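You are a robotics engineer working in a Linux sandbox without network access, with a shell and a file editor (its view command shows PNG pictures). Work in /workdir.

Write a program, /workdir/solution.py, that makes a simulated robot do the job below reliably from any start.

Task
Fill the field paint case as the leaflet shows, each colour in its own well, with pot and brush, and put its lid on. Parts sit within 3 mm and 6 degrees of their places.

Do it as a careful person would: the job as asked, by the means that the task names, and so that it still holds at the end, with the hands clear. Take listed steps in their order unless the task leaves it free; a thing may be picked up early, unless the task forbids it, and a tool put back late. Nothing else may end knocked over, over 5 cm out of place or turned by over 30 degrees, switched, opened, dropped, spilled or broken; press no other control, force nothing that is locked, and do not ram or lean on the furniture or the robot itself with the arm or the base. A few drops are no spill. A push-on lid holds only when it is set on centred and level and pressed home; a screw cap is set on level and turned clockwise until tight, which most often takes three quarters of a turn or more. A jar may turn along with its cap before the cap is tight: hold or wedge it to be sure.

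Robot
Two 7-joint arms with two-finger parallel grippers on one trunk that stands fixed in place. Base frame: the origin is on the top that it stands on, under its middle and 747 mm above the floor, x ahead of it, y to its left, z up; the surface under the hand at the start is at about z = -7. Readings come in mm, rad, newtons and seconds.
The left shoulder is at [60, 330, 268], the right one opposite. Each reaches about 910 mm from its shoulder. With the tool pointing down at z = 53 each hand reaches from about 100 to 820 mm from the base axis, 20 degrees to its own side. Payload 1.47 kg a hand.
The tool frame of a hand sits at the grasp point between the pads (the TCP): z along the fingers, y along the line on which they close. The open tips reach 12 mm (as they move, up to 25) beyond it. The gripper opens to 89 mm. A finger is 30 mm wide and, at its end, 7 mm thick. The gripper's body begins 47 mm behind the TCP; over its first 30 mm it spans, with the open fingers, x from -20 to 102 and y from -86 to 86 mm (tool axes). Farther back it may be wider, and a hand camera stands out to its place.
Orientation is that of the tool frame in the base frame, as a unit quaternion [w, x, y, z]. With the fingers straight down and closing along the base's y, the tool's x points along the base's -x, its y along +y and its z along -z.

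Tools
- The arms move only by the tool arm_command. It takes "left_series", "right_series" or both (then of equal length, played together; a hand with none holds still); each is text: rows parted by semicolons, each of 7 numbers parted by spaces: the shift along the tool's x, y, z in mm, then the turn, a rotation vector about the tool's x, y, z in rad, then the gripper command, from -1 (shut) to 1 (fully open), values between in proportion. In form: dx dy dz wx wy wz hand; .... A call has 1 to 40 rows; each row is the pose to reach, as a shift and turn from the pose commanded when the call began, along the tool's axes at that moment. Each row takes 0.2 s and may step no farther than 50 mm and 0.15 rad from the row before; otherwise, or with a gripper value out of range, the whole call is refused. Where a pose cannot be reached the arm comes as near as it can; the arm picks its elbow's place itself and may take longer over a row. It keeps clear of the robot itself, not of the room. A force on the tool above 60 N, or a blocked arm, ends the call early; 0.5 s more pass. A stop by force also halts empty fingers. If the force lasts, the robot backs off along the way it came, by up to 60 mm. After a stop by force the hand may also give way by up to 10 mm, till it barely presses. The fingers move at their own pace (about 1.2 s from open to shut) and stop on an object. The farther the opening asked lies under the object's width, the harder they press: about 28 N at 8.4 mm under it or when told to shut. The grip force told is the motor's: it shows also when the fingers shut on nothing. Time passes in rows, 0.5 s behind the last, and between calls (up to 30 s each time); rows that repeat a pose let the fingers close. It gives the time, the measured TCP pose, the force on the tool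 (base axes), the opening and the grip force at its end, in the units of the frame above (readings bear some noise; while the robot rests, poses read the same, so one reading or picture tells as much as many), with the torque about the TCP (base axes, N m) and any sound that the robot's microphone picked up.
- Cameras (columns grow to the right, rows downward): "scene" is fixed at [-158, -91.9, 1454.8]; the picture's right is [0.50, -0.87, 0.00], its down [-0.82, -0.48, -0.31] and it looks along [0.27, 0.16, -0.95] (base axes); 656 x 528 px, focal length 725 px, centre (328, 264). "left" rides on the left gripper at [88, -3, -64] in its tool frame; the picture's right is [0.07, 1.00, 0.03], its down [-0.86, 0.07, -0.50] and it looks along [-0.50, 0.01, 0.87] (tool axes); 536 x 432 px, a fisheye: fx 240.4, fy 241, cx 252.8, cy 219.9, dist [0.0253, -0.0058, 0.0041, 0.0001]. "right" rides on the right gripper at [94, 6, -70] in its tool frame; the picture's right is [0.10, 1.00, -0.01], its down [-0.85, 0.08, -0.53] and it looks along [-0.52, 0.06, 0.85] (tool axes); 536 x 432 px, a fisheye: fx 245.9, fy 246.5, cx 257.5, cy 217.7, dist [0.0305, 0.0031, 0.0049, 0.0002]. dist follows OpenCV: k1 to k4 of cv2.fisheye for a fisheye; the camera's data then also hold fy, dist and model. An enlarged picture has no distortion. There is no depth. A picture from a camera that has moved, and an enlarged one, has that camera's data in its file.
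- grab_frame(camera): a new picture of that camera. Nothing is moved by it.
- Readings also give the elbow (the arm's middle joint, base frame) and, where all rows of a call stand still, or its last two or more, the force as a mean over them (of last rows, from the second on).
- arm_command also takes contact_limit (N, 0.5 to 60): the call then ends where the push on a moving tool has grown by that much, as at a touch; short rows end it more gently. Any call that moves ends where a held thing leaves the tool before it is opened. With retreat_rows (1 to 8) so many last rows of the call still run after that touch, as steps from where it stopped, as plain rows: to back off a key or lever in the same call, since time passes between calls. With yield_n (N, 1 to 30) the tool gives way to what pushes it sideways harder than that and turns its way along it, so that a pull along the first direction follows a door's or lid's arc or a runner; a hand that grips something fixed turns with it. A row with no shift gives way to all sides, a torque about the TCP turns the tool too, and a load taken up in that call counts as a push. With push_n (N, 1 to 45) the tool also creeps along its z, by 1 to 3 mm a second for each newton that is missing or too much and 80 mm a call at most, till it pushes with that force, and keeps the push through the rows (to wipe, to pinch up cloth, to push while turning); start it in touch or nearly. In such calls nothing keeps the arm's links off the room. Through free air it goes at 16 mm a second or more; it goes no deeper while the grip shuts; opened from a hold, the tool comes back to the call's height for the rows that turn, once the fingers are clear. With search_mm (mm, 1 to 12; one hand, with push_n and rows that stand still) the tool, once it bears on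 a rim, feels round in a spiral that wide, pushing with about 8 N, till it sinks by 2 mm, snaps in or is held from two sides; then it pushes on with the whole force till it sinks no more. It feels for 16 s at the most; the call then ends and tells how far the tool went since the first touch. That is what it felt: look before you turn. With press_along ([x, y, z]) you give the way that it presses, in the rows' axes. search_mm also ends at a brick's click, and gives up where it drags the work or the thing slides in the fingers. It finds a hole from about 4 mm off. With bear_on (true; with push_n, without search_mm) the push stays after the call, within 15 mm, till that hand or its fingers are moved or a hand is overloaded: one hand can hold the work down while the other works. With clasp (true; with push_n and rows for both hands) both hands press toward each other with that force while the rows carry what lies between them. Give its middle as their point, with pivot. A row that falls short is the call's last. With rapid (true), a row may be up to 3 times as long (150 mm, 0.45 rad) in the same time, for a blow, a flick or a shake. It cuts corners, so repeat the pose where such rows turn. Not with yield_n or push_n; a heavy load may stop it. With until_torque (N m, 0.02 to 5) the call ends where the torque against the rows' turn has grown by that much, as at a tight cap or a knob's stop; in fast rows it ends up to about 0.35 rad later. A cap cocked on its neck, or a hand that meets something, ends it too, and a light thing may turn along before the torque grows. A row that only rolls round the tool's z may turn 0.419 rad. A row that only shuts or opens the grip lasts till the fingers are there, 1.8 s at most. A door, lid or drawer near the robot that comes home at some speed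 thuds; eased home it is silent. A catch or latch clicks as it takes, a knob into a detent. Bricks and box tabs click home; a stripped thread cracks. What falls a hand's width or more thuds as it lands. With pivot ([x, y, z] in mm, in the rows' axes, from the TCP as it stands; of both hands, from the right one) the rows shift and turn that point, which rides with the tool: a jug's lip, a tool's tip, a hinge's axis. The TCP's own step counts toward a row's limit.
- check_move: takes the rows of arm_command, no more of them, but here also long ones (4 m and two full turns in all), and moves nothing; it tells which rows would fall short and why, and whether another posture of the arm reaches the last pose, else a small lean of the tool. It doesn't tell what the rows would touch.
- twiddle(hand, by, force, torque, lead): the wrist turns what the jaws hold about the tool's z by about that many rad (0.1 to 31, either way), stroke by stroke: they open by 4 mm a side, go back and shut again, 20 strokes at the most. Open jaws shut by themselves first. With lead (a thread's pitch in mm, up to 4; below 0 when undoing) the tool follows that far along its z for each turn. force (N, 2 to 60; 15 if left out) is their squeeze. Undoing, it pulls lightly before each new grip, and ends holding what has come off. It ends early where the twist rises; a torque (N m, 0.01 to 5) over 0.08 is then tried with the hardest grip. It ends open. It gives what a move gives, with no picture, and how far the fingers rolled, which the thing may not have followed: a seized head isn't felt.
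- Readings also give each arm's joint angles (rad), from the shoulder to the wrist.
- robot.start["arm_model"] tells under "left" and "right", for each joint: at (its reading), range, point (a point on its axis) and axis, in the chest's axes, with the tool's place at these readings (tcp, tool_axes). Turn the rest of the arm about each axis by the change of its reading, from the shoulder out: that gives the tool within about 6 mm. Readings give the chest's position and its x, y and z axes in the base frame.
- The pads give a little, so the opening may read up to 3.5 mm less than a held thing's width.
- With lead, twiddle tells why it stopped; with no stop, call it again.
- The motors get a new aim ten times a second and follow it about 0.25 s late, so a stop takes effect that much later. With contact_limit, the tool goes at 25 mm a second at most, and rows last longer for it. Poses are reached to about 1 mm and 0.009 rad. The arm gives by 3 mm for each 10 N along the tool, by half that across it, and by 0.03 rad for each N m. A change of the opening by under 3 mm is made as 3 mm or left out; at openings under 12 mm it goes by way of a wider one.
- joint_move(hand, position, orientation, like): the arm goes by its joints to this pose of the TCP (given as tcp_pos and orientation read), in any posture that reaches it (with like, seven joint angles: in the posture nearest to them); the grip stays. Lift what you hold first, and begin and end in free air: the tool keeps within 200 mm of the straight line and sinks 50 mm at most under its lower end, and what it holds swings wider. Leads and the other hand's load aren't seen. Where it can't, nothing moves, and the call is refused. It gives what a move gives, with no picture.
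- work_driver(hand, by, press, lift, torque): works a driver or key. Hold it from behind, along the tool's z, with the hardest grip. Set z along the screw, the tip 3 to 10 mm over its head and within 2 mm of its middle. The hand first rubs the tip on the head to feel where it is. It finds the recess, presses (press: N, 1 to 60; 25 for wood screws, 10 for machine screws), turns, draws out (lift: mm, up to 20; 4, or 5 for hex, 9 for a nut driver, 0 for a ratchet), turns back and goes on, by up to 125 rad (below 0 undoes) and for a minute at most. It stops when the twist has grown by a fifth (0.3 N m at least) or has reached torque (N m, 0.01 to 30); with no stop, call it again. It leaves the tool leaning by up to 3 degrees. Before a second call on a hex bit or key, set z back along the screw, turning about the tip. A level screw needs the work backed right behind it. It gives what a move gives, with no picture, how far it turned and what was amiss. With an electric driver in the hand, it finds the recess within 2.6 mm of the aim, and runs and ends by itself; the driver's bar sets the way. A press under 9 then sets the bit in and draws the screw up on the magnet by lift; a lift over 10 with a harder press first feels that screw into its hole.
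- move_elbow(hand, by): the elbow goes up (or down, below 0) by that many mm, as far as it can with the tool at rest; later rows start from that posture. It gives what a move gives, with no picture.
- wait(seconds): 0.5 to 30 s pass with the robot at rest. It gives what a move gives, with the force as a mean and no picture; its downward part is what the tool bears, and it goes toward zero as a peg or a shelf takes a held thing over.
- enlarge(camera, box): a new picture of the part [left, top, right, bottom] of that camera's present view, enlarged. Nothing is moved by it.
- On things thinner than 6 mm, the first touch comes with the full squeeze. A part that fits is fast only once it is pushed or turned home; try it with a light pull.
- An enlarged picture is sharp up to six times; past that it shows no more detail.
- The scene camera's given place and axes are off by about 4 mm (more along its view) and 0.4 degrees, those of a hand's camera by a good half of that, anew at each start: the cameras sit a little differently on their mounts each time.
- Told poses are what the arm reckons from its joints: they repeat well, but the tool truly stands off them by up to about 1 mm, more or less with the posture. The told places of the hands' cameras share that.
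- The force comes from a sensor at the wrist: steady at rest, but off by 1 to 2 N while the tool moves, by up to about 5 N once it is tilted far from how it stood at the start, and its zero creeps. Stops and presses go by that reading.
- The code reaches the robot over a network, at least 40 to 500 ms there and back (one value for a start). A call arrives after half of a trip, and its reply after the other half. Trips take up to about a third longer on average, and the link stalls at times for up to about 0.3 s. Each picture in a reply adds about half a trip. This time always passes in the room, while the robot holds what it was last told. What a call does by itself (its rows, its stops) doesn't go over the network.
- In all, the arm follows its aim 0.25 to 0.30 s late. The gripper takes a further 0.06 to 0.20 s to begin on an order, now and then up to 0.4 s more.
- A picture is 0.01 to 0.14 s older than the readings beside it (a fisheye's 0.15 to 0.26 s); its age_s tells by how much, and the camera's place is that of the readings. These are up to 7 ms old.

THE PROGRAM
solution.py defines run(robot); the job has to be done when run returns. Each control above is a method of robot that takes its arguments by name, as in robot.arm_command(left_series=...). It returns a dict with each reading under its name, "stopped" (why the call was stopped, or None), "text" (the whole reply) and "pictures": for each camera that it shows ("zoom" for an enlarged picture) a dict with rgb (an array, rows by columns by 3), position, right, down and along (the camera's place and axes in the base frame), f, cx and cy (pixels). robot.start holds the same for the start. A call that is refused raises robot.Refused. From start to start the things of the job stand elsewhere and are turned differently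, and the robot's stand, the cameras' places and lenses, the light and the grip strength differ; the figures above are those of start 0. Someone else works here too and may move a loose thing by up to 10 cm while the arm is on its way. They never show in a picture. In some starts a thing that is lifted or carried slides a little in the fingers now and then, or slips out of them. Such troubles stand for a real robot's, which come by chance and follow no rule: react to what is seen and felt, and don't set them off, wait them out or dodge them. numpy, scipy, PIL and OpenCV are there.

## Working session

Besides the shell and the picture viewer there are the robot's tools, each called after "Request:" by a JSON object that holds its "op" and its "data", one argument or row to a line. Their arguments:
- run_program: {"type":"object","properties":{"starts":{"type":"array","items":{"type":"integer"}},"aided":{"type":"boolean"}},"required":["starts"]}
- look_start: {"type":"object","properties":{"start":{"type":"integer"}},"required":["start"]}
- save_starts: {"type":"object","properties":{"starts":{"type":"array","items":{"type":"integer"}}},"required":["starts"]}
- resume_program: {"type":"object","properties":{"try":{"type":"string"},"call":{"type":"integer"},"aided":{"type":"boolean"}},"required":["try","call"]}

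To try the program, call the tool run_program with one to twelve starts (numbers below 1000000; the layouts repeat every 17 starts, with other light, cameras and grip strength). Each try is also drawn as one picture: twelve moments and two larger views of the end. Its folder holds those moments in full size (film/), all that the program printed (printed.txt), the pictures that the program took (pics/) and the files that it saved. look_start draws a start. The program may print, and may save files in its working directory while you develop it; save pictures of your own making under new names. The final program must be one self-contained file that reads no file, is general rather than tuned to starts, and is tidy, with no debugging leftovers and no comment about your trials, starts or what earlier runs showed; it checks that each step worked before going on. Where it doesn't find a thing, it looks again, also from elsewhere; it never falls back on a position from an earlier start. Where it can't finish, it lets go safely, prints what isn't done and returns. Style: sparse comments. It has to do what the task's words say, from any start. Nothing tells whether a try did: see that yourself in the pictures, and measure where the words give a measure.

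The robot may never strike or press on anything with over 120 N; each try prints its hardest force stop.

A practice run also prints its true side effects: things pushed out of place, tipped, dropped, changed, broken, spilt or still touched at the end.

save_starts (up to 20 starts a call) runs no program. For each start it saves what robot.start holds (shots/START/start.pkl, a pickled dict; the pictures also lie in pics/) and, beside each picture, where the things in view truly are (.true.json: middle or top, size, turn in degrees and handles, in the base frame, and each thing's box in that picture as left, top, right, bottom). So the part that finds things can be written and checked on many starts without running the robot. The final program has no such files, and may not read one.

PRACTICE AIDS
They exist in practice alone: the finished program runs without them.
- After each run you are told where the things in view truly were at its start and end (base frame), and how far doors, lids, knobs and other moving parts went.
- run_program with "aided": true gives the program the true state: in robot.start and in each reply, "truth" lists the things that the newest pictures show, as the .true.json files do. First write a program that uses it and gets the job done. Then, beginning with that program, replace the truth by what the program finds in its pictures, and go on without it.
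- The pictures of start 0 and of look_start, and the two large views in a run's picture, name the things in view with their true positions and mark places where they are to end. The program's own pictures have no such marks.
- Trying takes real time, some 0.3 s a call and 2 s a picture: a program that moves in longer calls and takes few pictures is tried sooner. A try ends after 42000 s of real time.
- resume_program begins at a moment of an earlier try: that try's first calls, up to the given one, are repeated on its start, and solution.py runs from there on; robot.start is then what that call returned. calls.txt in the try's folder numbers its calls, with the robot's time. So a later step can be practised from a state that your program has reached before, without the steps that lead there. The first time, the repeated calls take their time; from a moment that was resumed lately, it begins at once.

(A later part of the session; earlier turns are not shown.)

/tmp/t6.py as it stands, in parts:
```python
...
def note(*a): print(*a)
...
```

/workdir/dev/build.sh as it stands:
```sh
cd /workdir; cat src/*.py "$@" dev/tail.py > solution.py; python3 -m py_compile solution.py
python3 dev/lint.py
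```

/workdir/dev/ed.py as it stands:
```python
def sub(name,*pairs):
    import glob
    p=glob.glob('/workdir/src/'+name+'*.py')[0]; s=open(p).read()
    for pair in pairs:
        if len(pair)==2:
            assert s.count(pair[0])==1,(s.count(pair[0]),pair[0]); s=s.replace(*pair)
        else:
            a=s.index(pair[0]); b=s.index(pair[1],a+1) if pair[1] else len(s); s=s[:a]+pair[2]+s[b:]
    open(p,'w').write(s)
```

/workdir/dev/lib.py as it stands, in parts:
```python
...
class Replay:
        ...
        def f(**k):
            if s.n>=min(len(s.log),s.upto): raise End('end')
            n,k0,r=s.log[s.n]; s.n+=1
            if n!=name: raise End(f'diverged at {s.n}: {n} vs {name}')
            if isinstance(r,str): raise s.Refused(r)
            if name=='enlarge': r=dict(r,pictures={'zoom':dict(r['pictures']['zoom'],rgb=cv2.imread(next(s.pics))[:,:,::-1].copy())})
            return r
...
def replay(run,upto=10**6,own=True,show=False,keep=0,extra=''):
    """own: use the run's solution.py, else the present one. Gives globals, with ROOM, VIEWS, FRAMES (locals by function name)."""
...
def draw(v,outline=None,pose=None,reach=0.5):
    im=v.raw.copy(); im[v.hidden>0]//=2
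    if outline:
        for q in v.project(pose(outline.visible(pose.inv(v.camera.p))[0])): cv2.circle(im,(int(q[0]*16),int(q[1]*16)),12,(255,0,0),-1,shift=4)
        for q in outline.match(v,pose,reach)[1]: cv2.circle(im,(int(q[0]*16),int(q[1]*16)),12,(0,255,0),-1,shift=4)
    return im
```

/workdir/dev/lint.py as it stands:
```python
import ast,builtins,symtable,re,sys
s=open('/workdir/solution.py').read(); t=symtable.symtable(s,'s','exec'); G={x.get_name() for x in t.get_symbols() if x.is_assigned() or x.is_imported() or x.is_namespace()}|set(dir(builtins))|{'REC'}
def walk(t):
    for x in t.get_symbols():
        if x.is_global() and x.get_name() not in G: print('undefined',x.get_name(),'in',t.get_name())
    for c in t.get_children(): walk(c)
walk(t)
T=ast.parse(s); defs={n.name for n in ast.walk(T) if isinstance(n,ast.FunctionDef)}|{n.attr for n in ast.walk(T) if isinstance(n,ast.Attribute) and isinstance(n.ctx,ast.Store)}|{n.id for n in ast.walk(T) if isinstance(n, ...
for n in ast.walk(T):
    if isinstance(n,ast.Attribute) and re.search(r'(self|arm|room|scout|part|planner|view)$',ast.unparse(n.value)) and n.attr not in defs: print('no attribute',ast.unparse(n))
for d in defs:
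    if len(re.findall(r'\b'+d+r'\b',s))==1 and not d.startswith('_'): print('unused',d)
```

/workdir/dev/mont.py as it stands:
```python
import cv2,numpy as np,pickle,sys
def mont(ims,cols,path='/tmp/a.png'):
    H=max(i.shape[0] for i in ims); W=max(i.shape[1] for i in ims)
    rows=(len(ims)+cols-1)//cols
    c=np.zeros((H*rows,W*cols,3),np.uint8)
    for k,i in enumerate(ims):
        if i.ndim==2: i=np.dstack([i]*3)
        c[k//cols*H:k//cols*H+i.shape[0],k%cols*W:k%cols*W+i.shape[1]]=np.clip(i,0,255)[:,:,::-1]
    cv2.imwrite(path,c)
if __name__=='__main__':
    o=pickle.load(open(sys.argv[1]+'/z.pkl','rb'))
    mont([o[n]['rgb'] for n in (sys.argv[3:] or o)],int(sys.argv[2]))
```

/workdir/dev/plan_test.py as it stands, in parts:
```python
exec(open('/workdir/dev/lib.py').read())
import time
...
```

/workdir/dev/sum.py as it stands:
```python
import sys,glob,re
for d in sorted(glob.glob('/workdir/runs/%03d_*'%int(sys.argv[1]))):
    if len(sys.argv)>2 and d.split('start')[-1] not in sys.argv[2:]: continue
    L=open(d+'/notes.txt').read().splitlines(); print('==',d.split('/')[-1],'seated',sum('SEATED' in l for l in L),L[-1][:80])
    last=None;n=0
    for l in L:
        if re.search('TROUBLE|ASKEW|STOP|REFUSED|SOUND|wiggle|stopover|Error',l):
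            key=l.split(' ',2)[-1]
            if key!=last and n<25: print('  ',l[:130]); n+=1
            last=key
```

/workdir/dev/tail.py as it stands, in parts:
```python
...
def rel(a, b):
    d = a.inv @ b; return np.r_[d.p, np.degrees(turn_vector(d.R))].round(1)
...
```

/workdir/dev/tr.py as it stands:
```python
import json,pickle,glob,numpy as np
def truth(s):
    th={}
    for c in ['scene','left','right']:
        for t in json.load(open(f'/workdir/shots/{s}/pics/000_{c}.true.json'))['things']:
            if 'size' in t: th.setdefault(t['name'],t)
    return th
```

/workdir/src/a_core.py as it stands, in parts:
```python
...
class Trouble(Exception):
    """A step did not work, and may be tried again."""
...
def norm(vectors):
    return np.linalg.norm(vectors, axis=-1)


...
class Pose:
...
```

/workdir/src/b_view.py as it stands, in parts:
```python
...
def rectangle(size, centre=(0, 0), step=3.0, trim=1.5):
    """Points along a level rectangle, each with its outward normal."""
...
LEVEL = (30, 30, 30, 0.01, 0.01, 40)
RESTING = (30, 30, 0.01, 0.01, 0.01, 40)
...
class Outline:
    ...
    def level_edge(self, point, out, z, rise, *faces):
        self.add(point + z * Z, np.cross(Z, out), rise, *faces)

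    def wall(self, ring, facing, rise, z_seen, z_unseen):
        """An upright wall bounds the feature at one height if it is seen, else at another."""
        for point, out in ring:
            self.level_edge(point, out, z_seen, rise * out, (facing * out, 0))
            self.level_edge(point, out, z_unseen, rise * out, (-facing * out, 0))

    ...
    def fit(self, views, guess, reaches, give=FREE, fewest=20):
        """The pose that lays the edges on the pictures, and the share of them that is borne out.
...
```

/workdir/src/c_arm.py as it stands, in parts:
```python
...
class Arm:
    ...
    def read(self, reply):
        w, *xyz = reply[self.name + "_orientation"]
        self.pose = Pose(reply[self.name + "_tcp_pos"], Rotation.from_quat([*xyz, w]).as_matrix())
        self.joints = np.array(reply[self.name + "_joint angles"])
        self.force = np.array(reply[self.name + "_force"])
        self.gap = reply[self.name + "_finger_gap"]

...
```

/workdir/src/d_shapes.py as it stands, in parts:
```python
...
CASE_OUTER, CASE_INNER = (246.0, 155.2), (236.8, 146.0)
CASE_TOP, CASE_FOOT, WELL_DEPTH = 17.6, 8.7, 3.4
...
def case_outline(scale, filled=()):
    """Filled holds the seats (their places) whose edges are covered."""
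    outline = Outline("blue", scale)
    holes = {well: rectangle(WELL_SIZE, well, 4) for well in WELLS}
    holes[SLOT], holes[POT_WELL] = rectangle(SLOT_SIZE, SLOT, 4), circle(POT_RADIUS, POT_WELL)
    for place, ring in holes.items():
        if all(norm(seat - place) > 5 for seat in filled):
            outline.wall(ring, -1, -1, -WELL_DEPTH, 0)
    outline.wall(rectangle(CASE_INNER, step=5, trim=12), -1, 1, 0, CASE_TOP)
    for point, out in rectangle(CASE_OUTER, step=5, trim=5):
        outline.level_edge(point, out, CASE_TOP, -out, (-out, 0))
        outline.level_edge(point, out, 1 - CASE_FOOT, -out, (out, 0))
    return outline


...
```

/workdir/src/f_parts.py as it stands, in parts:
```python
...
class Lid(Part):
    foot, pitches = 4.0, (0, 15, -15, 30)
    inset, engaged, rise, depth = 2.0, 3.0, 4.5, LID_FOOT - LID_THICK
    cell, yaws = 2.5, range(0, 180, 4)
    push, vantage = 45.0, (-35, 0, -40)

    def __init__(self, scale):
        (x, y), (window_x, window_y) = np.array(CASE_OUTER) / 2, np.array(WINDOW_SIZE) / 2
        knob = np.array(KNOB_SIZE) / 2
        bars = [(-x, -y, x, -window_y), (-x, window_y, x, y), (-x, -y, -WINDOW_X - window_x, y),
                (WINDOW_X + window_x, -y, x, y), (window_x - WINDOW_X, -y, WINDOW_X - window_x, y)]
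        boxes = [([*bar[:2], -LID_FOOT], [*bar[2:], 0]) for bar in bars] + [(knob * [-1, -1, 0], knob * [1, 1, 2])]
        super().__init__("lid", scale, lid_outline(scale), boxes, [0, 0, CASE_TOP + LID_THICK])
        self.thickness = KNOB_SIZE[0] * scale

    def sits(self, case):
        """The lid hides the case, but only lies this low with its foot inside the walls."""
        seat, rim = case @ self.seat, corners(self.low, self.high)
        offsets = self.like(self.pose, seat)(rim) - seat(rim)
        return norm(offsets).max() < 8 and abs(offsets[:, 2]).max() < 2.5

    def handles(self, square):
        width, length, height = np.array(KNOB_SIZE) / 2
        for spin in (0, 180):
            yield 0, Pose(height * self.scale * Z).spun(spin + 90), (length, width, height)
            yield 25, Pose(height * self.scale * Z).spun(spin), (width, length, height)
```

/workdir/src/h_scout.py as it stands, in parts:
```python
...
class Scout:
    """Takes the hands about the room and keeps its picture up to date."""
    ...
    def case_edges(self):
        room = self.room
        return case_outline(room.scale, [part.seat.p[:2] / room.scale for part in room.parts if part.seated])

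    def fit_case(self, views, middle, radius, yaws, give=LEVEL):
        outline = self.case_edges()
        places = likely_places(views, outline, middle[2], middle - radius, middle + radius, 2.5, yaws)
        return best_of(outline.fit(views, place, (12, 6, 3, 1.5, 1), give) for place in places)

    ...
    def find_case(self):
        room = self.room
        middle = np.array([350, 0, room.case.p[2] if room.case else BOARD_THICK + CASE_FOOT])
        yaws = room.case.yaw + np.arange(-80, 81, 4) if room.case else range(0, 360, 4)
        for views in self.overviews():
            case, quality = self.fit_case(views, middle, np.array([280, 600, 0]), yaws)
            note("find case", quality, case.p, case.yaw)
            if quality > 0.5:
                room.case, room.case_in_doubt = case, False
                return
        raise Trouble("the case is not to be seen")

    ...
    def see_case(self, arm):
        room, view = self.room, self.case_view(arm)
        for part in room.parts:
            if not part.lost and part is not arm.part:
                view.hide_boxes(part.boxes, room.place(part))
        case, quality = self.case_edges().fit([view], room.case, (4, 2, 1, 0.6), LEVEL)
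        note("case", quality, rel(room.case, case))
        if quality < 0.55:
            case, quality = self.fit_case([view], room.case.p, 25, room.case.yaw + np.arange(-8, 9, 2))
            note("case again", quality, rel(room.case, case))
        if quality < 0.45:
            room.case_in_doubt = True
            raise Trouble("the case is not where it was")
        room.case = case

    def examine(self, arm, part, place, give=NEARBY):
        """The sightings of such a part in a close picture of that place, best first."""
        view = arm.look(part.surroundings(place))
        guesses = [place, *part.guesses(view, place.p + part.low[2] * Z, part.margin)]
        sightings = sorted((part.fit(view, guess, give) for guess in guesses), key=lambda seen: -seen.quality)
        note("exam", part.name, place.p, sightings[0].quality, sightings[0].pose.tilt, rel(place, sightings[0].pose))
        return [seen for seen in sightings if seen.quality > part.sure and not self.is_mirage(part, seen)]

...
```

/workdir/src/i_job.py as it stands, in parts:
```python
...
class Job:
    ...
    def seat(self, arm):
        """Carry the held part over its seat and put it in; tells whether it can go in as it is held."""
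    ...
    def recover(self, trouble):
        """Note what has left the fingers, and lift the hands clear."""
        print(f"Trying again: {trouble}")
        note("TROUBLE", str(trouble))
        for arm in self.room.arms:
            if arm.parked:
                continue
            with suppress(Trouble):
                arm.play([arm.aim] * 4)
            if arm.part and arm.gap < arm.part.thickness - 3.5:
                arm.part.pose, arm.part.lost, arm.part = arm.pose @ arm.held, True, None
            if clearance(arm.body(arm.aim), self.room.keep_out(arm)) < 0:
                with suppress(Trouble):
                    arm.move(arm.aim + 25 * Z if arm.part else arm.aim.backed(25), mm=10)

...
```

```bash
cd /workdir && (timeout 550 python3 dev/plan_test.py 0 1 2 3 4 5 6 7 8 > /tmp/p1.txt 2>&1 &) ; timeout 550 python3 dev/plan_test.py 9 10 11 12 13 14 15 16 > /tmp/p2.txt 2>&1; sleep 5; cat /tmp/p1.txt /tmp/p2.txt | cut -c1-220
```

```text
0 r6 l5 l7 r6 l9 r7 r4 l8 l13 l6(242,408 lean10)>l4 l15(171,-78 lean0)>r5 l5 l9 l4 r6 4s
1 l13 r28 l7 r5 l6 l7 l8(137,482 lean10)>l5 l6 l6 l17(249,683 lean20)>l9 l13 r4 l17 l5 l6 8s
2 l4 r23 r5 r5 r18(137,-413 lean30)>r5 r8 r23(168,57 lean0)>l5 r5 l20(122,-254 lean0)>l10 l8 l6 l3 l6 l5 r5 5s
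3 r6 l4 l13 r8 l7 r12 l3 l17(230,-300 lean0)>r6 r4 r15NOROUTE(169,366 lean0)>r10 l6 r12 l5 l3 r6 4s
4 l9 l8 r13 l9 l10 l5 l11 r4 l8 l8 l13(192,24 lean0)>r4 l5 l9 l5 r6 4s
5 r8 l7 r6 l11 l4 r19(163,179 lean0)>l4 r4 l8(103,-229 lean10)>r5 r5 r7(178,251 lean0)>r7 r11 r6 r11 l4 r6 6s
6 l5 r5 r7(149,224 lean0)>r6 r8 l5 l6(191,-296 lean0)>l8 r7 l11 l6 r5 r6 l30 r6 l5 r6 4s
7 r20 l10 l9 l7NOROUTE(34,-211 lean0)>l8 l7(168,-264 lean0)>l8 l6 l7 l6 r5 l12 l9 l6 r6 l5 r6 4s
9 l6 l9 r15 l8 l5 r36 l7 l11 r8 r4 l5 l4 l9 l4 r6 3s
10 r5 r17 l7 r4 l9 r4 r46 l29 l8 l11 l5 r7 r7 l5 r7 3s
11 r9 l5 l12 r8 l4 l32 r6 l7 l8 r10 l6 r7 l6 l4 r6 2s
12 r7 l33 l7 r32 l9 l7 r4 r9 l8 r6 l6 l5 l5 l4 r5 3s
13 l4 r6 r10 l8 l19 l5 l7 r5 r11 r6 r5 r21(188,249 lean0)>l5 l5 l5 r6 3s
14 l6 l13 l8 l9 l8 l13(194,523 lean0)>l10 l4 l7 r8(156,206 lean0)>l7 l7 r7 l7 l18 l5 l6 9s
15 l3 l23 l5 l7(119,-210 lean0)>l7 r4 r13(59,83 lean0)>r9 l3 l17NOROUTE(169,-304 lean0)>l10 r30 l8 l6 r9 l10 l3 r6 6s
16 r7 l7(172,-287 lean0)>l7 r8 l7 l8NOROUTE(70,-219 lean10)>NOROUTEl7 r5 l6 l6 l10 l6 l11(52,-82 lean19)>r5 l8 l9 l5 r6 5s
```

Request:
{"op": "run_program", "data": {
  "starts": [0,1,2,3,4,5],
  "aided": true
}}

```text
start 0: the program ran to its end; ended at 1060 s after 814 calls; force stops 0; side effects: none; picture: runs/022_start0/film.png
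truly, at the start (base frame, mm): large yellow paint pan middle [131.0, 149.0, -1.0], turned 134.0 degrees; large orange paint pan middle [308.0, 296.0, 10.0], turned -134.0 degrees; large red paint pan middle [309.0, 206.0, 10.0], turned 67.0 degrees; large pink paint pan middle [265.0, -249.0, 10.0], turned -129.0 degrees; large purple paint pan middle [219.0, -309.0, 10.0], turned -14.0 degrees; large blue paint pan middle [186.0, 231.0, 7.0], turned -86.0 degrees; large teal paint pan middle [293.0, -126.0, 10.0], turned -165.0 degrees; large green paint pan middle [85.0, -115.0, -1.0], turned 13.0 degrees; large beige paint pan middle [103.0, -185.0, -1.0], turned -125.0 degrees; large brown paint pan middle [242.0, 408.0, 8.0], turned -47.0 degrees; large grey paint pan middle [171.0, -78.0, -1.0], turned 161.0 degrees; large black paint pan middle [359.0, 411.0, 6.0], turned 133.0 degrees; steel water pot middle [447.0, 307.0, 14.0], turned -21.0 degrees; red travel brush middle [420.0, 151.0, 15.0], turned 89.0 degrees; paint case lid middle [433.0, -238.0, 19.0], turned 90.0 degrees; paint case leaflet middle [621.0, 6.0, 125.0], turned -91.0 degrees
truly, at the end (base frame, mm): large yellow paint pan middle [324.0, 147.0, 14.0], turned 89.0 degrees; large orange paint pan middle [324.0, 119.0, 14.0], turned 89.0 degrees; large red paint pan middle [323.0, 92.0, 14.0], turned -91.0 degrees; large pink paint pan middle [323.0, 64.0, 14.0], turned 89.0 degrees; large purple paint pan middle [322.0, 37.0, 14.0], turned -91.0 degrees; large blue paint pan middle [322.0, 9.0, 14.0], turned -91.0 degrees; large teal paint pan middle [273.0, 148.0, 14.0], turned -91.0 degrees; large green paint pan middle [272.0, 120.0, 14.0], turned 89.0 degrees; large beige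 paint pan middle [272.0, 93.0, 14.0], turned -91.0 degrees; large brown paint pan middle [271.0, 65.0, 14.0], turned -91.0 degrees; large grey paint pan middle [270.0, 38.0, 14.0], turned 89.0 degrees; large black paint pan middle [270.0, 11.0, 14.0], turned 88.0 degrees; steel water pot middle [294.0, -41.0, 19.0], turned -83.0 degrees; red travel brush middle [229.0, 80.0, 14.0], turned -91.0 degrees; paint case lid middle [370.0, -290.0, 19.0], turned 97.0 degrees; teal t-shirt middle [388.0, 609.0, 23.0], its own corners (two of the hem, then the upper outer ends) [[311.0, 632.0, -6.0], [376.0, 581.0, -3.0], [374.0, 524.0, -6.0], [334.0, 700.0, -6.0]], the middle of its top edge [485.0, 583.0, 2.0], 18% lying open
Not done. Not in place: lid
real 1161 s, cpu 38 s, 279 MB

start 1: the program ran to its end; ended at 1154 s after 902 calls; force stops 0; side effects: none; picture: runs/022_start1/film.png
truly, at the start (base frame, mm): large yellow paint pan middle [305.0, 667.0, 7.0], turned 85.0 degrees; large orange paint pan middle [97.0, 122.0, 2.0], turned -118.0 degrees; large red paint pan middle [198.0, -51.0, 13.0], turned -71.0 degrees; large pink paint pan middle [286.0, 15.0, 13.0], turned 97.0 degrees; large purple paint pan middle [250.0, 134.0, 13.0], turned 126.0 degrees; large blue paint pan middle [362.0, 630.0, 13.0], turned 10.0 degrees; large teal paint pan middle [137.0, 482.0, 2.0], turned 35.0 degrees; large green paint pan middle [266.0, 522.0, 13.0], turned 5.0 degrees; large beige paint pan middle [331.0, 493.0, 13.0], turned 39.0 degrees; large brown paint pan middle [249.0, 683.0, 7.0], turned 72.0 degrees; large grey paint pan middle [141.0, 28.0, 2.0], turned -73.0 degrees; large black paint pan middle [249.0, -85.0, 13.0],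 turned 15.0 degrees; steel water pot middle [459.0, 550.0, 17.0], turned 59.0 degrees; red travel brush middle [441.0, 396.0, 14.0], turned 102.0 degrees; paint case lid middle [404.0, 31.0, 22.0], turned 92.0 degrees; paint case leaflet middle [622.0, 248.0, 129.0], turned -94.0 degrees
truly, at the end (base frame, mm): large yellow paint pan middle [341.0, 403.0, 17.0], turned 85.0 degrees; large orange paint pan middle [339.0, 377.0, 17.0], turned -95.0 degrees; large red paint pan middle [336.0, 350.0, 17.0], turned 85.0 degrees; large pink paint pan middle [334.0, 323.0, 17.0], turned 86.0 degrees; large purple paint pan middle [332.0, 296.0, 17.0], turned 85.0 degrees; large blue paint pan middle [330.0, 269.0, 17.0], turned 85.0 degrees; large teal paint pan middle [290.0, 407.0, 17.0], turned 85.0 degrees; large green paint pan middle [288.0, 381.0, 17.0], turned 85.0 degrees; large beige paint pan middle [286.0, 354.0, 17.0], turned 86.0 degrees; large brown paint pan middle [284.0, 327.0, 17.0], turned 85.0 degrees; large grey paint pan middle [282.0, 300.0, 17.0], turned -95.0 degrees; large black paint pan middle [279.0, 273.0, 17.0], turned 86.0 degrees; steel water pot middle [301.0, 220.0, 22.0], turned -39.0 degrees; red travel brush middle [243.0, 345.0, 17.0], turned -95.0 degrees; paint case lid middle [335.0, 41.0, 22.0], turned 44.0 degrees; teal t-shirt middle [422.0, 863.0, 26.0], its own corners (two of the hem, then the upper outer ends) [[346.0, 889.0, -2.0], [409.0, 835.0, 1.0], [404.0, 779.0, -3.0], [374.0, 956.0, -3.0]], the middle of its top edge [518.0, 831.0, 5.0], 18% lying open
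Not done. Not in place: lid
real 1295 s, cpu 68 s, 282 MB

start 2: the program ran to its end; ended at 774 s after 669 calls; force stops 0; side effects: none; picture: runs/022_start2/film.png
truly, at the start (base frame, mm): large yellow paint pan middle [209.0, 156.0, 10.0], turned 174.0 degrees; large orange paint pan middle [253.0, -380.0, 10.0], turned 28.0 degrees; large red paint pan middle [147.0, -2.0, -1.0], turned 49.0 degrees; large pink paint pan middle [282.0, -361.0, 10.0], turned 32.0 degrees; large purple paint pan middle [137.0, -413.0, -1.0], turned 120.0 degrees; large blue paint pan middle [252.0, -437.0, 10.0], turned -86.0 degrees; large teal paint pan middle [168.0, 57.0, -1.0], turned -141.0 degrees; large green paint pan middle [172.0, -139.0, -1.0], turned -1.0 degrees; large beige paint pan middle [122.0, -254.0, -1.0], turned -51.0 degrees; large brown paint pan middle [250.0, 67.0, 10.0], turned 173.0 degrees; large grey paint pan middle [370.0, 129.0, 10.0], turned -135.0 degrees; large black paint pan middle [275.0, 264.0, 6.0], turned -3.0 degrees; steel water pot middle [451.0, 125.0, 14.0], turned -134.0 degrees; red travel brush middle [417.0, 19.0, 15.0], turned -86.0 degrees; paint case lid middle [432.0, -353.0, 19.0], turned 102.0 degrees; paint work board middle [359.0, -125.0, 4.0], turned -86.0 degrees
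truly, at the end (base frame, mm): large yellow paint pan middle [329.0, 5.0, 15.0], turned 94.0 degrees; large orange paint pan middle [331.0, -22.0, 15.0], turned 94.0 degrees; large red paint pan middle [332.0, -49.0, 15.0], turned 94.0 degrees; large pink paint pan middle [334.0, -76.0, 15.0], turned 94.0 degrees; large purple paint pan middle [336.0, -103.0, 15.0], turned -86.0 degrees; large blue paint pan middle [337.0, -129.0, 15.0], turned 94.0 degrees; large teal paint pan middle [278.0, 2.0, 15.0], turned -86.0 degrees; large green paint pan middle [280.0, -25.0, 15.0], turned -86.0 degrees; large beige paint pan middle [282.0, -52.0, 15.0], turned -86.0 degrees; large brown paint pan middle [284.0, -79.0, 15.0], turned 94.0 degrees; large grey paint pan middle [286.0, -106.0, 15.0], turned 94.0 degrees; large black paint pan middle [287.0, -133.0, 15.0], turned -87.0 degrees; steel water pot middle [315.0, -181.0, 19.0], turned -131.0 degrees; red travel brush middle [242.0, -69.0, 15.0], turned -86.0 degrees; paint case lid middle [294.0, -97.0, 40.0], turned 94.0 degrees; teal t-shirt middle [345.0, 475.0, 23.0], its own corners (two of the hem, then the upper outer ends) [[267.0, 491.0, -5.0], [336.0, 446.0, -2.0], [339.0, 389.0, -6.0], [284.0, 560.0, -6.0]], the middle of its top edge [445.0, 457.0, 2.0], 18% lying open
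Done: the case is filled and its lid is on.
real 866 s, cpu 32 s, 282 MB

start 3: the program ran to its end; ended at 1197 s after 863 calls; force stops 0; side effects: none; picture: runs/022_start3/film.png
truly, at the start (base frame, mm): large yellow paint pan middle [233.0, -176.0, 10.0], turned -52.0 degrees; large orange paint pan middle [299.0, 305.0, 10.0], turned 5.0 degrees; large red paint pan middle [109.0, 70.0, 0.0], turned 79.0 degrees; large pink paint pan middle [206.0, 263.0, 10.0], turned -130.0 degrees; large purple paint pan middle [115.0, -179.0, 0.0], turned 153.0 degrees; large blue paint pan middle [250.0, 332.0, 10.0], turned 104.0 degrees; large teal paint pan middle [225.0, 183.0, 10.0], turned -78.0 degrees; large green paint pan middle [230.0, -300.0, 0.0], turned 165.0 degrees; large beige paint pan middle [299.0, -181.0, 10.0], turned 10.0 degrees; large brown paint pan middle [169.0, 366.0, 0.0], turned 101.0 degrees; large grey paint pan middle [159.0, 30.0, 0.0], turned 7.0 degrees; large black paint pan middle [376.0, -329.0, 10.0], turned 121.0 degrees; steel water pot middle [354.0, 240.0, 14.0], turned 51.0 degrees; red travel brush middle [402.0, 131.0, 16.0], turned -80.0 degrees; paint case lid middle [476.0, -249.0, 19.0], turned -80.0 degrees; teal t-shirt middle [283.0, 577.0, 24.0], its own corners (two of the hem, then the upper outer ends) [[202.0, 584.0, -5.0], [277.0, 547.0, -2.0], [286.0, 491.0, -5.0], [213.0, 655.0, -5.0]], the middle of its top edge [384.0, 570.0, 3.0], 18% lying open
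truly, at the end (base frame, mm): large yellow paint pan middle [314.0, 109.0, 15.0], turned -80.0 degrees; large orange paint pan middle [318.0, 83.0, 15.0], turned -80.0 degrees; large red paint pan middle [323.0, 56.0, 15.0], turned 100.0 degrees; large pink paint pan middle [327.0, 30.0, 15.0], turned -80.0 degrees; large purple paint pan middle [332.0, 3.0, 15.0], turned -80.0 degrees; large blue paint pan middle [337.0, -23.0, 15.0], turned 100.0 degrees; large teal paint pan middle [264.0, 101.0, 15.0], turned -80.0 degrees; large green paint pan middle [269.0, 74.0, 15.0], turned -80.0 degrees; large beige paint pan middle [273.0, 48.0, 15.0], turned 99.0 degrees; large brown paint pan middle [277.0, 21.0, 15.0], turned 100.0 degrees; large grey paint pan middle [282.0, -5.0, 15.0], turned -80.0 degrees; large black paint pan middle [286.0, -32.0, 15.0], turned -79.0 degrees; steel water pot middle [319.0, -77.0, 19.0], turned 29.0 degrees; red travel brush middle [234.0, 27.0, 15.0], turned -80.0 degrees; paint case lid middle [434.0, -283.0, 19.0], turned -83.0 degrees; teal t-shirt middle [283.0, 577.0, 24.0], its own corners (two of the hem, then the upper outer ends) [[202.0, 584.0, -5.0], [277.0, 547.0, -2.0], [286.0, 491.0, -5.0], [213.0, 655.0, -5.0]], the middle of its top edge [384.0, 570.0, 3.0], 18% lying open
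Not done. Not in place: lid
real 1307 s, cpu 48 s, 271 MB

start 4: the program ran to its end; ended at 966 s after 676 calls; force stops 0; side effects: none; picture: runs/022_start4/film.png
truly, at the start (base frame, mm): large yellow paint pan middle [389.0, 401.0, 0.0], turned 159.0 degrees; large orange paint pan middle [370.0, 269.0, 10.0], turned 69.0 degrees; large red paint pan middle [217.0, 200.0, 0.0], turned 163.0 degrees; large pink paint pan middle [230.0, -280.0, 10.0], turned 127.0 degrees; large purple paint pan middle [60.0, -137.0, 0.0], turned -80.0 degrees; large blue paint pan middle [188.0, 126.0, 0.0], turned -58.0 degrees; large teal paint pan middle [249.0, -357.0, 10.0], turned 13.0 degrees; large green paint pan middle [229.0, -167.0, 10.0], turned -103.0 degrees; large beige paint pan middle [119.0, -155.0, 0.0], turned -150.0 degrees; large brown paint pan middle [298.0, 346.0, 10.0], turned -120.0 degrees; large grey paint pan middle [192.0, 24.0, 0.0], turned 75.0 degrees; large black paint pan middle [395.0, 308.0, 10.0], turned 151.0 degrees; steel water pot middle [528.0, 263.0, 14.0], turned -63.0 degrees; red travel brush middle [450.0, 114.0, 15.0], turned 83.0 degrees; paint case lid middle [408.0, -262.0, 19.0], turned 83.0 degrees; paint work board middle [368.0, -13.0, 4.0], turned -97.0 degrees
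truly, at the end (base frame, mm): large yellow paint pan middle [363.0, 118.0, 15.0], turned 83.0 degrees; large orange paint pan middle [360.0, 92.0, 15.0], turned -97.0 degrees; large red paint pan middle [357.0, 66.0, 15.0], turned -97.0 degrees; large pink paint pan middle [354.0, 40.0, 15.0], turned 84.0 degrees; large purple paint pan middle [351.0, 14.0, 15.0], turned -96.0 degrees; large blue paint pan middle [348.0, -12.0, 15.0], turned -97.0 degrees; large teal paint pan middle [314.0, 124.0, 15.0], turned -97.0 degrees; large green paint pan middle [311.0, 98.0, 15.0], turned -97.0 degrees; large beige paint pan middle [308.0, 71.0, 15.0], turned -96.0 degrees; large brown paint pan middle [305.0, 46.0, 15.0], turned 83.0 degrees; large grey paint pan middle [301.0, 19.0, 15.0], turned 84.0 degrees; large black paint pan middle [298.0, -7.0, 15.0], turned 83.0 degrees; steel water pot middle [318.0, -59.0, 19.0], turned -130.0 degrees; red travel brush middle [266.0, 63.0, 15.0], turned -97.0 degrees; paint case lid middle [338.0, -261.0, 19.0], turned 104.0 degrees; folded teal t-shirt middle [213.0, 722.0, 25.0], turned -96.0 degrees
Not done. Not in place: lid
real 1053 s, cpu 28 s, 281 MB

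start 5: the program ran to its end; ended at 986 s after 806 calls; force stops 0; side effects: none; picture: runs/022_start5/film.png
truly, at the start (base frame, mm): large yellow paint pan middle [264.0, 305.0, 11.0], turned -152.0 degrees; large orange paint pan middle [297.0, 218.0, 11.0], turned -67.0 degrees; large red paint pan middle [117.0, 101.0, 0.0], turned 67.0 degrees; large pink paint pan middle [198.0, -206.0, 0.0], turned 164.0 degrees; large purple paint pan middle [348.0, 212.0, 11.0], turned 167.0 degrees; large blue paint pan middle [163.0, 179.0, 0.0], turned 122.0 degrees; large teal paint pan middle [318.0, -373.0, 11.0], turned 41.0 degrees; large green paint pan middle [103.0, -229.0, 0.0], turned 116.0 degrees; large beige paint pan middle [191.0, -117.0, 0.0], turned 173.0 degrees; large brown paint pan middle [178.0, 251.0, 11.0], turned -153.0 degrees; large grey paint pan middle [336.0, -231.0, 11.0], turned -111.0 degrees; large black paint pan middle [336.0, -275.0, 11.0], turned -98.0 degrees; steel water pot middle [387.0, 311.0, 15.0], turned 26.0 degrees; red travel brush middle [426.0, 118.0, 14.0], turned 111.0 degrees; paint case lid middle [463.0, -286.0, 20.0], turned 103.0 degrees; paint work board middle [369.0, -42.0, 5.0], turned -83.0 degrees
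truly, at the end (base frame, mm): large yellow paint pan middle [330.0, 92.0, 16.0], turned -83.0 degrees; large orange paint pan middle [333.0, 65.0, 16.0], turned -83.0 degrees; large red paint pan middle [337.0, 39.0, 16.0], turned 97.0 degrees; large pink paint pan middle [340.0, 12.0, 16.0], turned 97.0 degrees; large purple paint pan middle [343.0, -15.0, 16.0], turned 97.0 degrees; large blue paint pan middle [347.0, -42.0, 16.0], turned 97.0 degrees; large teal paint pan middle [279.0, 85.0, 16.0], turned 97.0 degrees; large green paint pan middle [283.0, 59.0, 16.0], turned 97.0 degrees; large beige paint pan middle [287.0, 32.0, 16.0], turned -83.0 degrees; large brown paint pan middle [290.0, 5.0, 16.0], turned -83.0 degrees; large grey paint pan middle [294.0, -21.0, 16.0], turned -83.0 degrees; large black paint pan middle [297.0, -48.0, 16.0], turned -83.0 degrees; steel water pot middle [328.0, -94.0, 20.0], turned -27.0 degrees; red travel brush middle [247.0, 15.0, 16.0], turned -83.0 degrees; paint case lid middle [427.0, -312.0, 20.0], turned 93.0 degrees; teal t-shirt middle [325.0, 557.0, 24.0], its own corners (two of the hem, then the upper outer ends) [[246.0, 568.0, -4.0], [318.0, 527.0, -1.0], [323.0, 471.0, -5.0], [260.0, 639.0, -5.0]], the middle of its top edge [426.0, 544.0, 3.0], 18% lying open
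Not done. Not in place: lid
real 1067 s, cpu 40 s, 272 MB
```

```bash
cd /workdir; for s in 0 4; do echo == $s; awk '/inspect pot/{f=1} f' runs/022_start$s/notes.txt | grep -v CHECK | cut -c1-130 | head -24; done
```

```text
== 0
#701 t913 inspect pot ok [ 0.3 -0.3 -0.   0.   0.  -0. ]
#704 t924 grip lid right 6.59 15.65 8.00 [  0.   0. -29.   0.   0. -90.]
#709 t931 exam lid [ 432.92 -238.19   13.68] 0.93 0.10 [-0.1  1.4  0.3  0.1 -0.1 -0. ]
#713 t936 gap 15.60 [ 0.5 -0.3  0. ]
#718 t944 held lid 0.75 [-0.3  0.1 -0.6  0.3  0.   0.2] 15.60
#719 t944 case 0.47 [ 0.3 -0.5 -0.8  0.   0.   0.3]
#719 t944 case again 0.72 [-65.3   6.1 -55.7  -0.    0.    0.3]
#723 t948 TROUBLE the right hand met something
#729 t955 TROUBLE the right hand met something
#735 t962 TROUBLE the right hand met something
#741 t970 TROUBLE the right hand met something
#747 t976 TROUBLE the right hand met something
#753 t984 TROUBLE the right hand met something
#759 t990 TROUBLE the right hand met something
#765 t998 TROUBLE the right hand met something
#771 t1004 TROUBLE the right hand met something
#777 t1012 TROUBLE the right hand met something
#783 t1019 TROUBLE the right hand met something
#789 t1026 TROUBLE the right hand met something
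#795 t1033 TROUBLE the right hand met something
#801 t1040 TROUBLE the right hand met something
#807 t1049 stopover [ 369.81 -289.61   43.76] 180.00 0.33
== 4
#564 t808 inspect pot ok [ 0.8  0.7  0.  -0.  -0.  -0. ]
#567 t821 grip lid right 6.40 15.03 8.00 [  0.   0. -29.   0.   0. -90.]
#572 t827 exam lid [ 408.71 -261.6    14.34] 0.93 0.08 [-0.3  0.5  0.1 -0.1  0.   0. ]
#576 t832 gap 15.40 [ 1.5  0.5 -1.5]
#581 t840 held lid 0.70 [-0.1  0.  -0.3  0.  -0.1  0.1] 14.70
#582 t840 case 0.45 [-0.1 -0.3  0.5  0.   0.  -0.1]
#582 t840 case again 0.73 [ 98.1  19.3 -93.6   0.   -0.   -0.1]
#586 t845 TROUBLE the right hand met something
#592 t853 TROUBLE the right hand met something
#598 t860 TROUBLE the right hand met something
#604 t868 TROUBLE the right hand met something
#610 t876 TROUBLE the right hand met something
#616 t883 TROUBLE the right hand met something
#622 t891 TROUBLE the right hand met something
#628 t898 TROUBLE the right hand met something
#634 t906 TROUBLE the right hand met something
#640 t914 TROUBLE the right hand met something
#646 t921 TROUBLE the right hand met something
#652 t929 TROUBLE the right hand met something
#658 t937 TROUBLE the right hand met something
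#664 t945 TROUBLE the right hand met something
#668 t951 stopover [ 337.27 -261.34   43.95] 180.00 0.15
```

```bash
cd /workdir; cat > /tmp/t7.py <<'EOF'
exec(open('/workdir/dev/lib.py').read())
G=replay('runs/022_start4',583,keep=520,extra='''
print=lambda *a:0
LOG={}
_s=Scout.see_case
def see_case(s,arm):
    LOG[arm.robot.n+1]=(s.room.case,s.case_edges()); _s(s,arm)
Scout.see_case=see_case
''')
V=G['VIEWS']; L=G['LOG']; ks=[k for k in L if k in V][-3:]; print(ks)
mont([draw(V[k],L[k][1],L[k][0],1.0) for k in ks],3)
EOF
python3 /tmp/t7.py
```

```text
end
[545, 550, 582]
```

View /tmp/a.png

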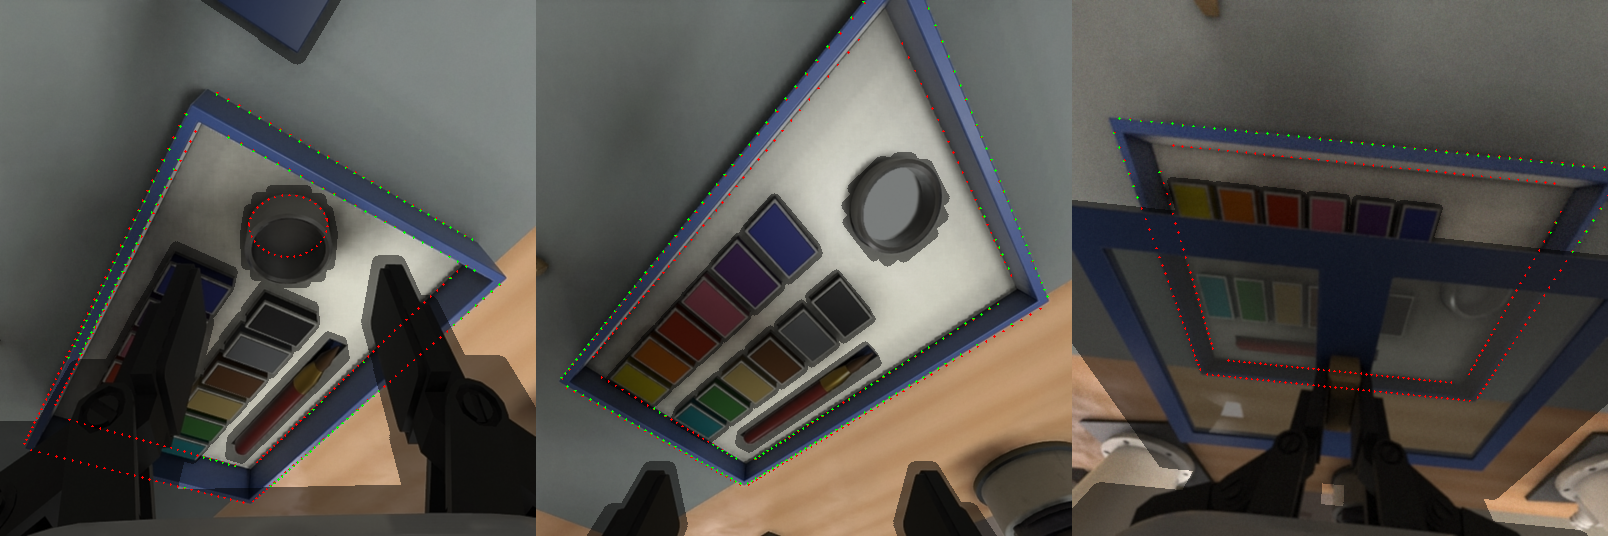

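```bash
cd /workdir && cat > /tmp/e.py <<'EOF'
exec(open('/workdir/dev/ed.py').read())
sub('d',("    outline.wall(rectangle(CASE_INNER, step=5, trim=12), -1, 1, 0, CASE_TOP)\n",
"""    for point, out in rectangle(CASE_INNER, step=7, trim=12):
        outline.level_edge(point, out, CASE_TOP, out, (out, -0.25))
        outline.level_edge(point, out, 0, out, (-out, 0.55))
"""))
sub('h',
("    def fit_case(self, views, middle, radius, yaws, give=LEVEL):","    def fit_case(self, views, middle, radius, yaws, give):"),
("np.array([280, 600, 0]), yaws)","np.array([280, 600, 0]), yaws, RESTING if room.board else LEVEL)"),
("        case, quality = self.case_edges().fit([view], room.case, (4, 2, 1, 0.6), LEVEL)\n","    def examine(",'''        guess = room.case
        for least in (0.6, 0.45):
            case, quality = self.case_edges().fit([view], guess, (4, 2, 1, 0.6), LEVEL)
            note("case", quality, rel(room.case, case))
            if quality > least and abs(case.p[2] - room.case.p[2]) < 4:
                room.case = case
                return
            guess = self.fit_case([view], room.case.p, 25, room.case.yaw + np.arange(-8, 9, 2), RESTING)[0]
        room.case_in_doubt = True
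        raise Trouble("the case is not where it was")

'''))
sub('f',("push, vantage = 45.0, (-35, 0, -40)","push, vantage = 45.0, (-40, 0, -60)"))
sub('i',("                arm.part.pose, arm.part.lost, arm.part = arm.pose @ arm.held, True, None\n",
"                arm.part.pose, arm.part.lost, arm.part = arm.pose @ arm.held, True, None\n            self.room.case_in_doubt |= arm.part is not None\n"))
EOF
python3 /tmp/e.py; sh dev/build.sh; python3 dev/sum.py 22; grep -h inspect runs/022*/notes.txt | awk '{print $NF, $0}' | grep -c ok; grep -h "inspect brush\|SEATED brush\|crossed" runs/022*/notes.txt | cut -c1-120
```

```text
== 022_start0 seated 14 #807 t1049 stopover [ 369.81 -289.61   43.76] 180.00 0.33
   #218 t262 TROUBLE the pan 4 is not where it was
   #302 t382 stopover [226.31 231.16  37.92] 130.00 29.77
   #388 t508 stopover [ 226.42 -150.92   32.19] 172.00 0.73
   #445 t583 stopover [ 221.36 -138.06   32.57] 162.00 0.48
   #488 t638 TROUBLE the pan 10 lies otherwise than it seemed
   #526 t691 TROUBLE the pan 11 is not where it was
   #558 t734 stopover [ 217.6  -125.31   28.99] 180.00 0.42
   #589 t782 wiggle -0.02 [0.2 0.2 0.2] [-0.3  0.  -0.   0.  -0.1  0.2]
   #723 t948 TROUBLE the right hand met something
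   #807 t1049 stopover [ 369.81 -289.61   43.76] 180.00 0.33
== 022_start1 seated 14 #894 t1140 stopover [334.91  43.19  45.3 ] 180.00 0.17
   #233 t294 TROUBLE the right hand fell short
   #241 t309 wiggle -0.12 [0.1 0.5 1.4] [ 0.6  0.2 -0.1  0.3  0.   0. ]
   #284 t360 TROUBLE the pan 6 is not where it was
   #335 t422 stopover [279.61 604.33  34.84] 170.00 0.67
   #363 t460 wiggle 2.48 [ 0.  -1.5  7.2] [-0.3  2.   2.5  0.5  0.2  0.1]
   #363 t460 TROUBLE the pan 7 did not go in
   #377 t478 ASKEW pan 7 [-0.2 -0.5  0.9  0.   4.2 -0.1]
   #388 t489 ASKEW pan 7 [ 0.2 -0.6  0.6 -0.   4.4 -0.1]
   #427 t534 TROUBLE the left hand fell short
   #485 t606 stopover [279.3  608.19  30.03] 130.00 19.45
   #541 t682 stopover [230.42  30.23  34.16] 180.00 0.91
   #637 t813 ASKEW brush [ 3.2 -1.3 -0.   0.   0.  -0.4]
   #652 t835 REFUSED joint_move it found no way there; nothing moved
   #652 t835 TROUBLE there is no way to the brush
   #668 t860 REFUSED joint_move it found no way there; nothing moved
   #668 t860 TROUBLE there is no way to the brush
   #685 t888 REFUSED joint_move it found no way there; nothing moved
   #685 t888 TROUBLE there is no way to the brush
   #701 t912 REFUSED joint_move it found no way there; nothing moved
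   #701 t912 TROUBLE there is no way to the brush
   #715 t936 TROUBLE there is no room to take the brush
   #733 t961 REFUSED joint_move it found no way there; nothing moved
   #733 t961 TROUBLE there is no way to the brush
   #820 t1066 TROUBLE the left hand met something
   #894 t1140 stopover [334.91  43.19  45.3 ] 180.00 0.17
== 022_start2 seated 15 #666 t769 SEATED lid [-0.5 -0.3  0.4  0.1  0.1  0. ]
   #203 t222 TROUBLE the pan 3 lies otherwise than it seemed
   #281 t310 stopover [ 310.68 -479.76   36.82] 160.00 7.72
   #357 t404 stopover [236.19 130.36  30.1 ] 180.00 0.77
   #443 t503 stopover [ 287.2  -276.15   36.45] 160.00 2.15
== 022_start3 seated 14 #855 t1183 stopover [ 433.11 -283.92   44.01] 180.00 0.05
   #199 t262 wiggle 5.24 [ 0.4 -2.3  8.9] [ 4.   0.7  5.2  0.1 -0.7  0.2]
   #199 t262 TROUBLE the pan 3 did not go in
   #250 t335 REFUSED joint_move it found no way there; nothing moved
   #250 t335 TROUBLE there is no way to the pan 5
   #371 t538 stopover [ 299.24 -252.61   33.92] 170.00 0.34
   #482 t692 stopover [ 302.02 -273.17   32.62] 170.00 0.71
   #566 t816 stopover [363.09 309.98  41.32] 160.00 10.56
   #594 t858 wiggle 2.30 [-0.6  3.4  9.2] [ 0.7 -0.1  2.3 -0.4  0.2  0. ]
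   #594 t858 TROUBLE the pan 10 did not go in
   #773 t1086 TROUBLE the right hand met something
   #855 t1183 stopover [ 433.11 -283.92   44.01] 180.00 0.05
== 022_start4 seated 14 #668 t951 stopover [ 337.27 -261.34   43.95] 180.00 0.15
   #422 t613 stopover [ 248.97 -145.79   31.12] 180.00 0.25
   #586 t845 TROUBLE the right hand met something
   #668 t951 stopover [ 337.27 -261.34   43.95] 180.00 0.15
== 022_start5 seated 15 #799 t975 stopover [ 426.74 -311.48   44.83] 180.00 0.16
   #274 t324 REFUSED joint_move it found no way there; nothing moved
   #274 t324 TROUBLE there is no way to the pan 6
   #285 t343 REFUSED joint_move it found no way there; nothing moved
   #285 t343 TROUBLE there is no way to the pan 6
   #311 t380 stopover [237.75 186.2   36.24] 160.00 1.00
   #383 t476 TROUBLE there is no way to the pan 8
   #411 t521 stopover [ 313.21 -401.06   38.96] 160.00 8.52
   #489 t619 stopover [232.7  272.93  35.59] 172.00 0.97
   #654 t836 inspect pan 2 ASKEW [-0.3 -0.6  0.8 -3.1  6.   0.1]
   #717 t888 TROUBLE the right hand met something
   #799 t975 stopover [ 426.74 -311.48   44.83] 180.00 0.16
97
#634 t844 crossed 3 [419.97 152.4   14.81] 0.94 [-2.4  1.4  5.6  0.   1.4 -0.4] [-31, -16, 16]
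#657 t876 SEATED brush [ 0.3 -0.8 -0.  -0.  -0.  -0.9]
#700 t913 inspect brush ok [ 0.3 -0.7 -0.   0.  -0.   0.1]
#614 t783 crossed 3 [441.77 389.8   13.4 ] 0.95 [ 1.4 -0.1  1.2 -0.  -0.9 -0.1] [-33, -2, 1]
#647 t826 crossed 3 [242.92 345.45  17.95] 0.92 [-0.1 -0.1 -0.4 -0.  -0.7 -0.1] [33, -5, 5]
#663 t849 crossed 3 [242.76 345.46  17.76] 0.93 [-0.4 -0.1 -0.2 -0.  -0.  -0.2] [33, -6, 6]
#679 t876 crossed 3 [242.88 345.41  17.86] 0.93 [-0.4  0.1  0.1  0.   0.1 -0.3] [33, -6, 6]
#696 t903 crossed 3 [242.86 345.4   18.11] 0.93 [-0.3  0.3  0.2 -0.  -0.  -0.1] [33, -6, 6]
#712 t928 crossed 3 [242.84 345.52  17.81] 0.93 [-0.6 -0.2 -0.3  0.   0.  -0.2] [33, -6, 6]
#728 t950 crossed 3 [242.99 345.41  17.84] 0.91 [-4.8 -0.4  5.6  0.  -0.7  0.2] [33, -7, 6]
#744 t976 crossed 3 [242.88 345.56  17.85] 0.92 [-0.5  0.1  0.   0.   0.  -0.1] [33, -6, 6]
#754 t994 SEATED brush [ 1.5 -0.9 -0.   0.   0.  -0.3]
#799 t1039 inspect brush ok [-1.  -0.5 -0.   0.  -0.   0. ]
#572 t667 crossed 3 [416.91  18.96  14.95] 0.91 [-2.3  2.5  4.8  0.  -0.5  0.1] [25, 25, -25]
#595 t691 SEATED brush [ 1.1  0.2 -0.  -0.  -0.  -1.1]
#641 t731 inspect brush ok [ 1.2  0.2 -0.  -0.  -0.  -0. ]
#674 t975 crossed 3 [402.77 131.31  15.9 ] 0.91 [-2.8  2.5  5.4  0.  -0.3  0.1] [27, 24, -23]
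#707 t1009 SEATED brush [ 1.3 -1.  -0.   0.   0.  -0.9]
#750 t1049 inspect brush ok [ 1.1 -1.2 -0.   0.  -0.   1. ]
#497 t729 crossed 3 [450.5  115.51  14.75] 0.95 [-2.2  1.2  4.7  0.   1.3 -0.2] [-32, -14, 14]
#520 t765 SEATED brush [ 1.  -0.3 -0.  -0.  -0.  -0.9]
#563 t808 inspect brush ok [ 0.9 -0.2 -0.   0.  -0.   0.1]
#591 t750 crossed 3 [426.98 114.45  13.52] 0.94 [-0.5  1.1  2.4  0.  -2.5  1. ] [-23, -26, 26]
#617 t787 SEATED brush [ 1.1  0.4 -0.  -0.   0.   0.2]
#665 t836 inspect brush ok [-0.5  0.2 -0.   0.  -0.   0.2]
#696 t862 inspect brush ok [-0.5  0.2 -0.   0.  -0.   0.2]
```

```bash
cd /workdir && cat > /tmp/t8.py <<'EOF'
exec(open('/workdir/dev/lib.py').read())
for s in (0,3,4,5):
    G=replay('runs/022_start%d'%s,keep=10**6,extra='''
print=lambda *a:0
LOG=[]
_s=Scout.case_view
def case_view(s,arm):
    v=_s(s,arm); r=s.room
    if r.parts and len(LOG)<40: LOG.append((v,r.case,r.scale,[part.seat.p[:2] / r.scale for part in r.parts if part.seated],s.case_edges()))
    return v
Scout.case_view=case_view
''')
    out=[]
    for v,c,sc,filled,old in G['LOG']:
        if c.p[2]<0: break
        p0,q0=old.fit([v],c,(4,2,1,0.6),LEVEL); p1,q1=case_outline(sc,filled).fit([v],Pose(c.p,c.R),(4,2,1,0.6),LEVEL)
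        out.append('%d:%.2f>%.2f(%.1f)'%(len(filled),q0,q1,norm(p0.p-p1.p)))
    print(s,*out[:2],*out[-10:])
EOF
python3 /tmp/t8.py
```

```text
0 0:0.71>0.72(0.1) 0:0.77>0.79(0.0) 10:0.74>0.84(0.1) 10:0.75>0.83(0.1) 11:0.77>0.75(0.1) 11:0.76>0.69(0.2) 12:0.79>0.82(0.1) 12:0.75>0.84(0.1) 13:0.65>0.87(0.1) 13:0.66>0.84(0.0) 14:0.73>0.79(0.0) 14:0.47>0.77(0.1)
3 0:0.67>0.70(0.1) 0:0.69>0.76(0.0) 11:0.74>0.77(0.2) 11:0.72>0.75(0.1) 12:0.76>0.79(0.0) 12:0.74>0.79(0.0) 12:0.74>0.80(0.1) 12:0.77>0.81(0.1) 13:0.67>0.84(0.1) 13:0.66>0.81(0.1) 14:0.63>0.83(0.1) 14:0.48>0.77(0.0)
4 0:0.88>0.89(0.0) 0:0.88>0.89(0.0) 10:0.79>0.85(0.1) 10:0.74>0.81(0.1) 11:0.69>0.70(0.1) 11:0.81>0.84(0.1) 12:0.80>0.82(0.1) 12:0.73>0.85(0.1) 13:0.55>0.85(1.4) 13:0.61>0.81(0.0) 14:0.62>0.82(0.1) 14:0.45>0.78(0.1)
5 0:0.73>0.73(0.1) 0:0.78>0.83(0.0) 11:0.80>0.83(0.1) 11:0.82>0.85(0.2) 12:0.75>0.82(0.2) 12:0.70>0.86(0.1) 13:0.70>0.87(0.1) 13:0.70>0.85(0.1) 14:0.56>0.79(0.0) 13:0.69>0.71(0.0) 14:0.57>0.79(0.1) 14:0.51>0.77(0.0)
```

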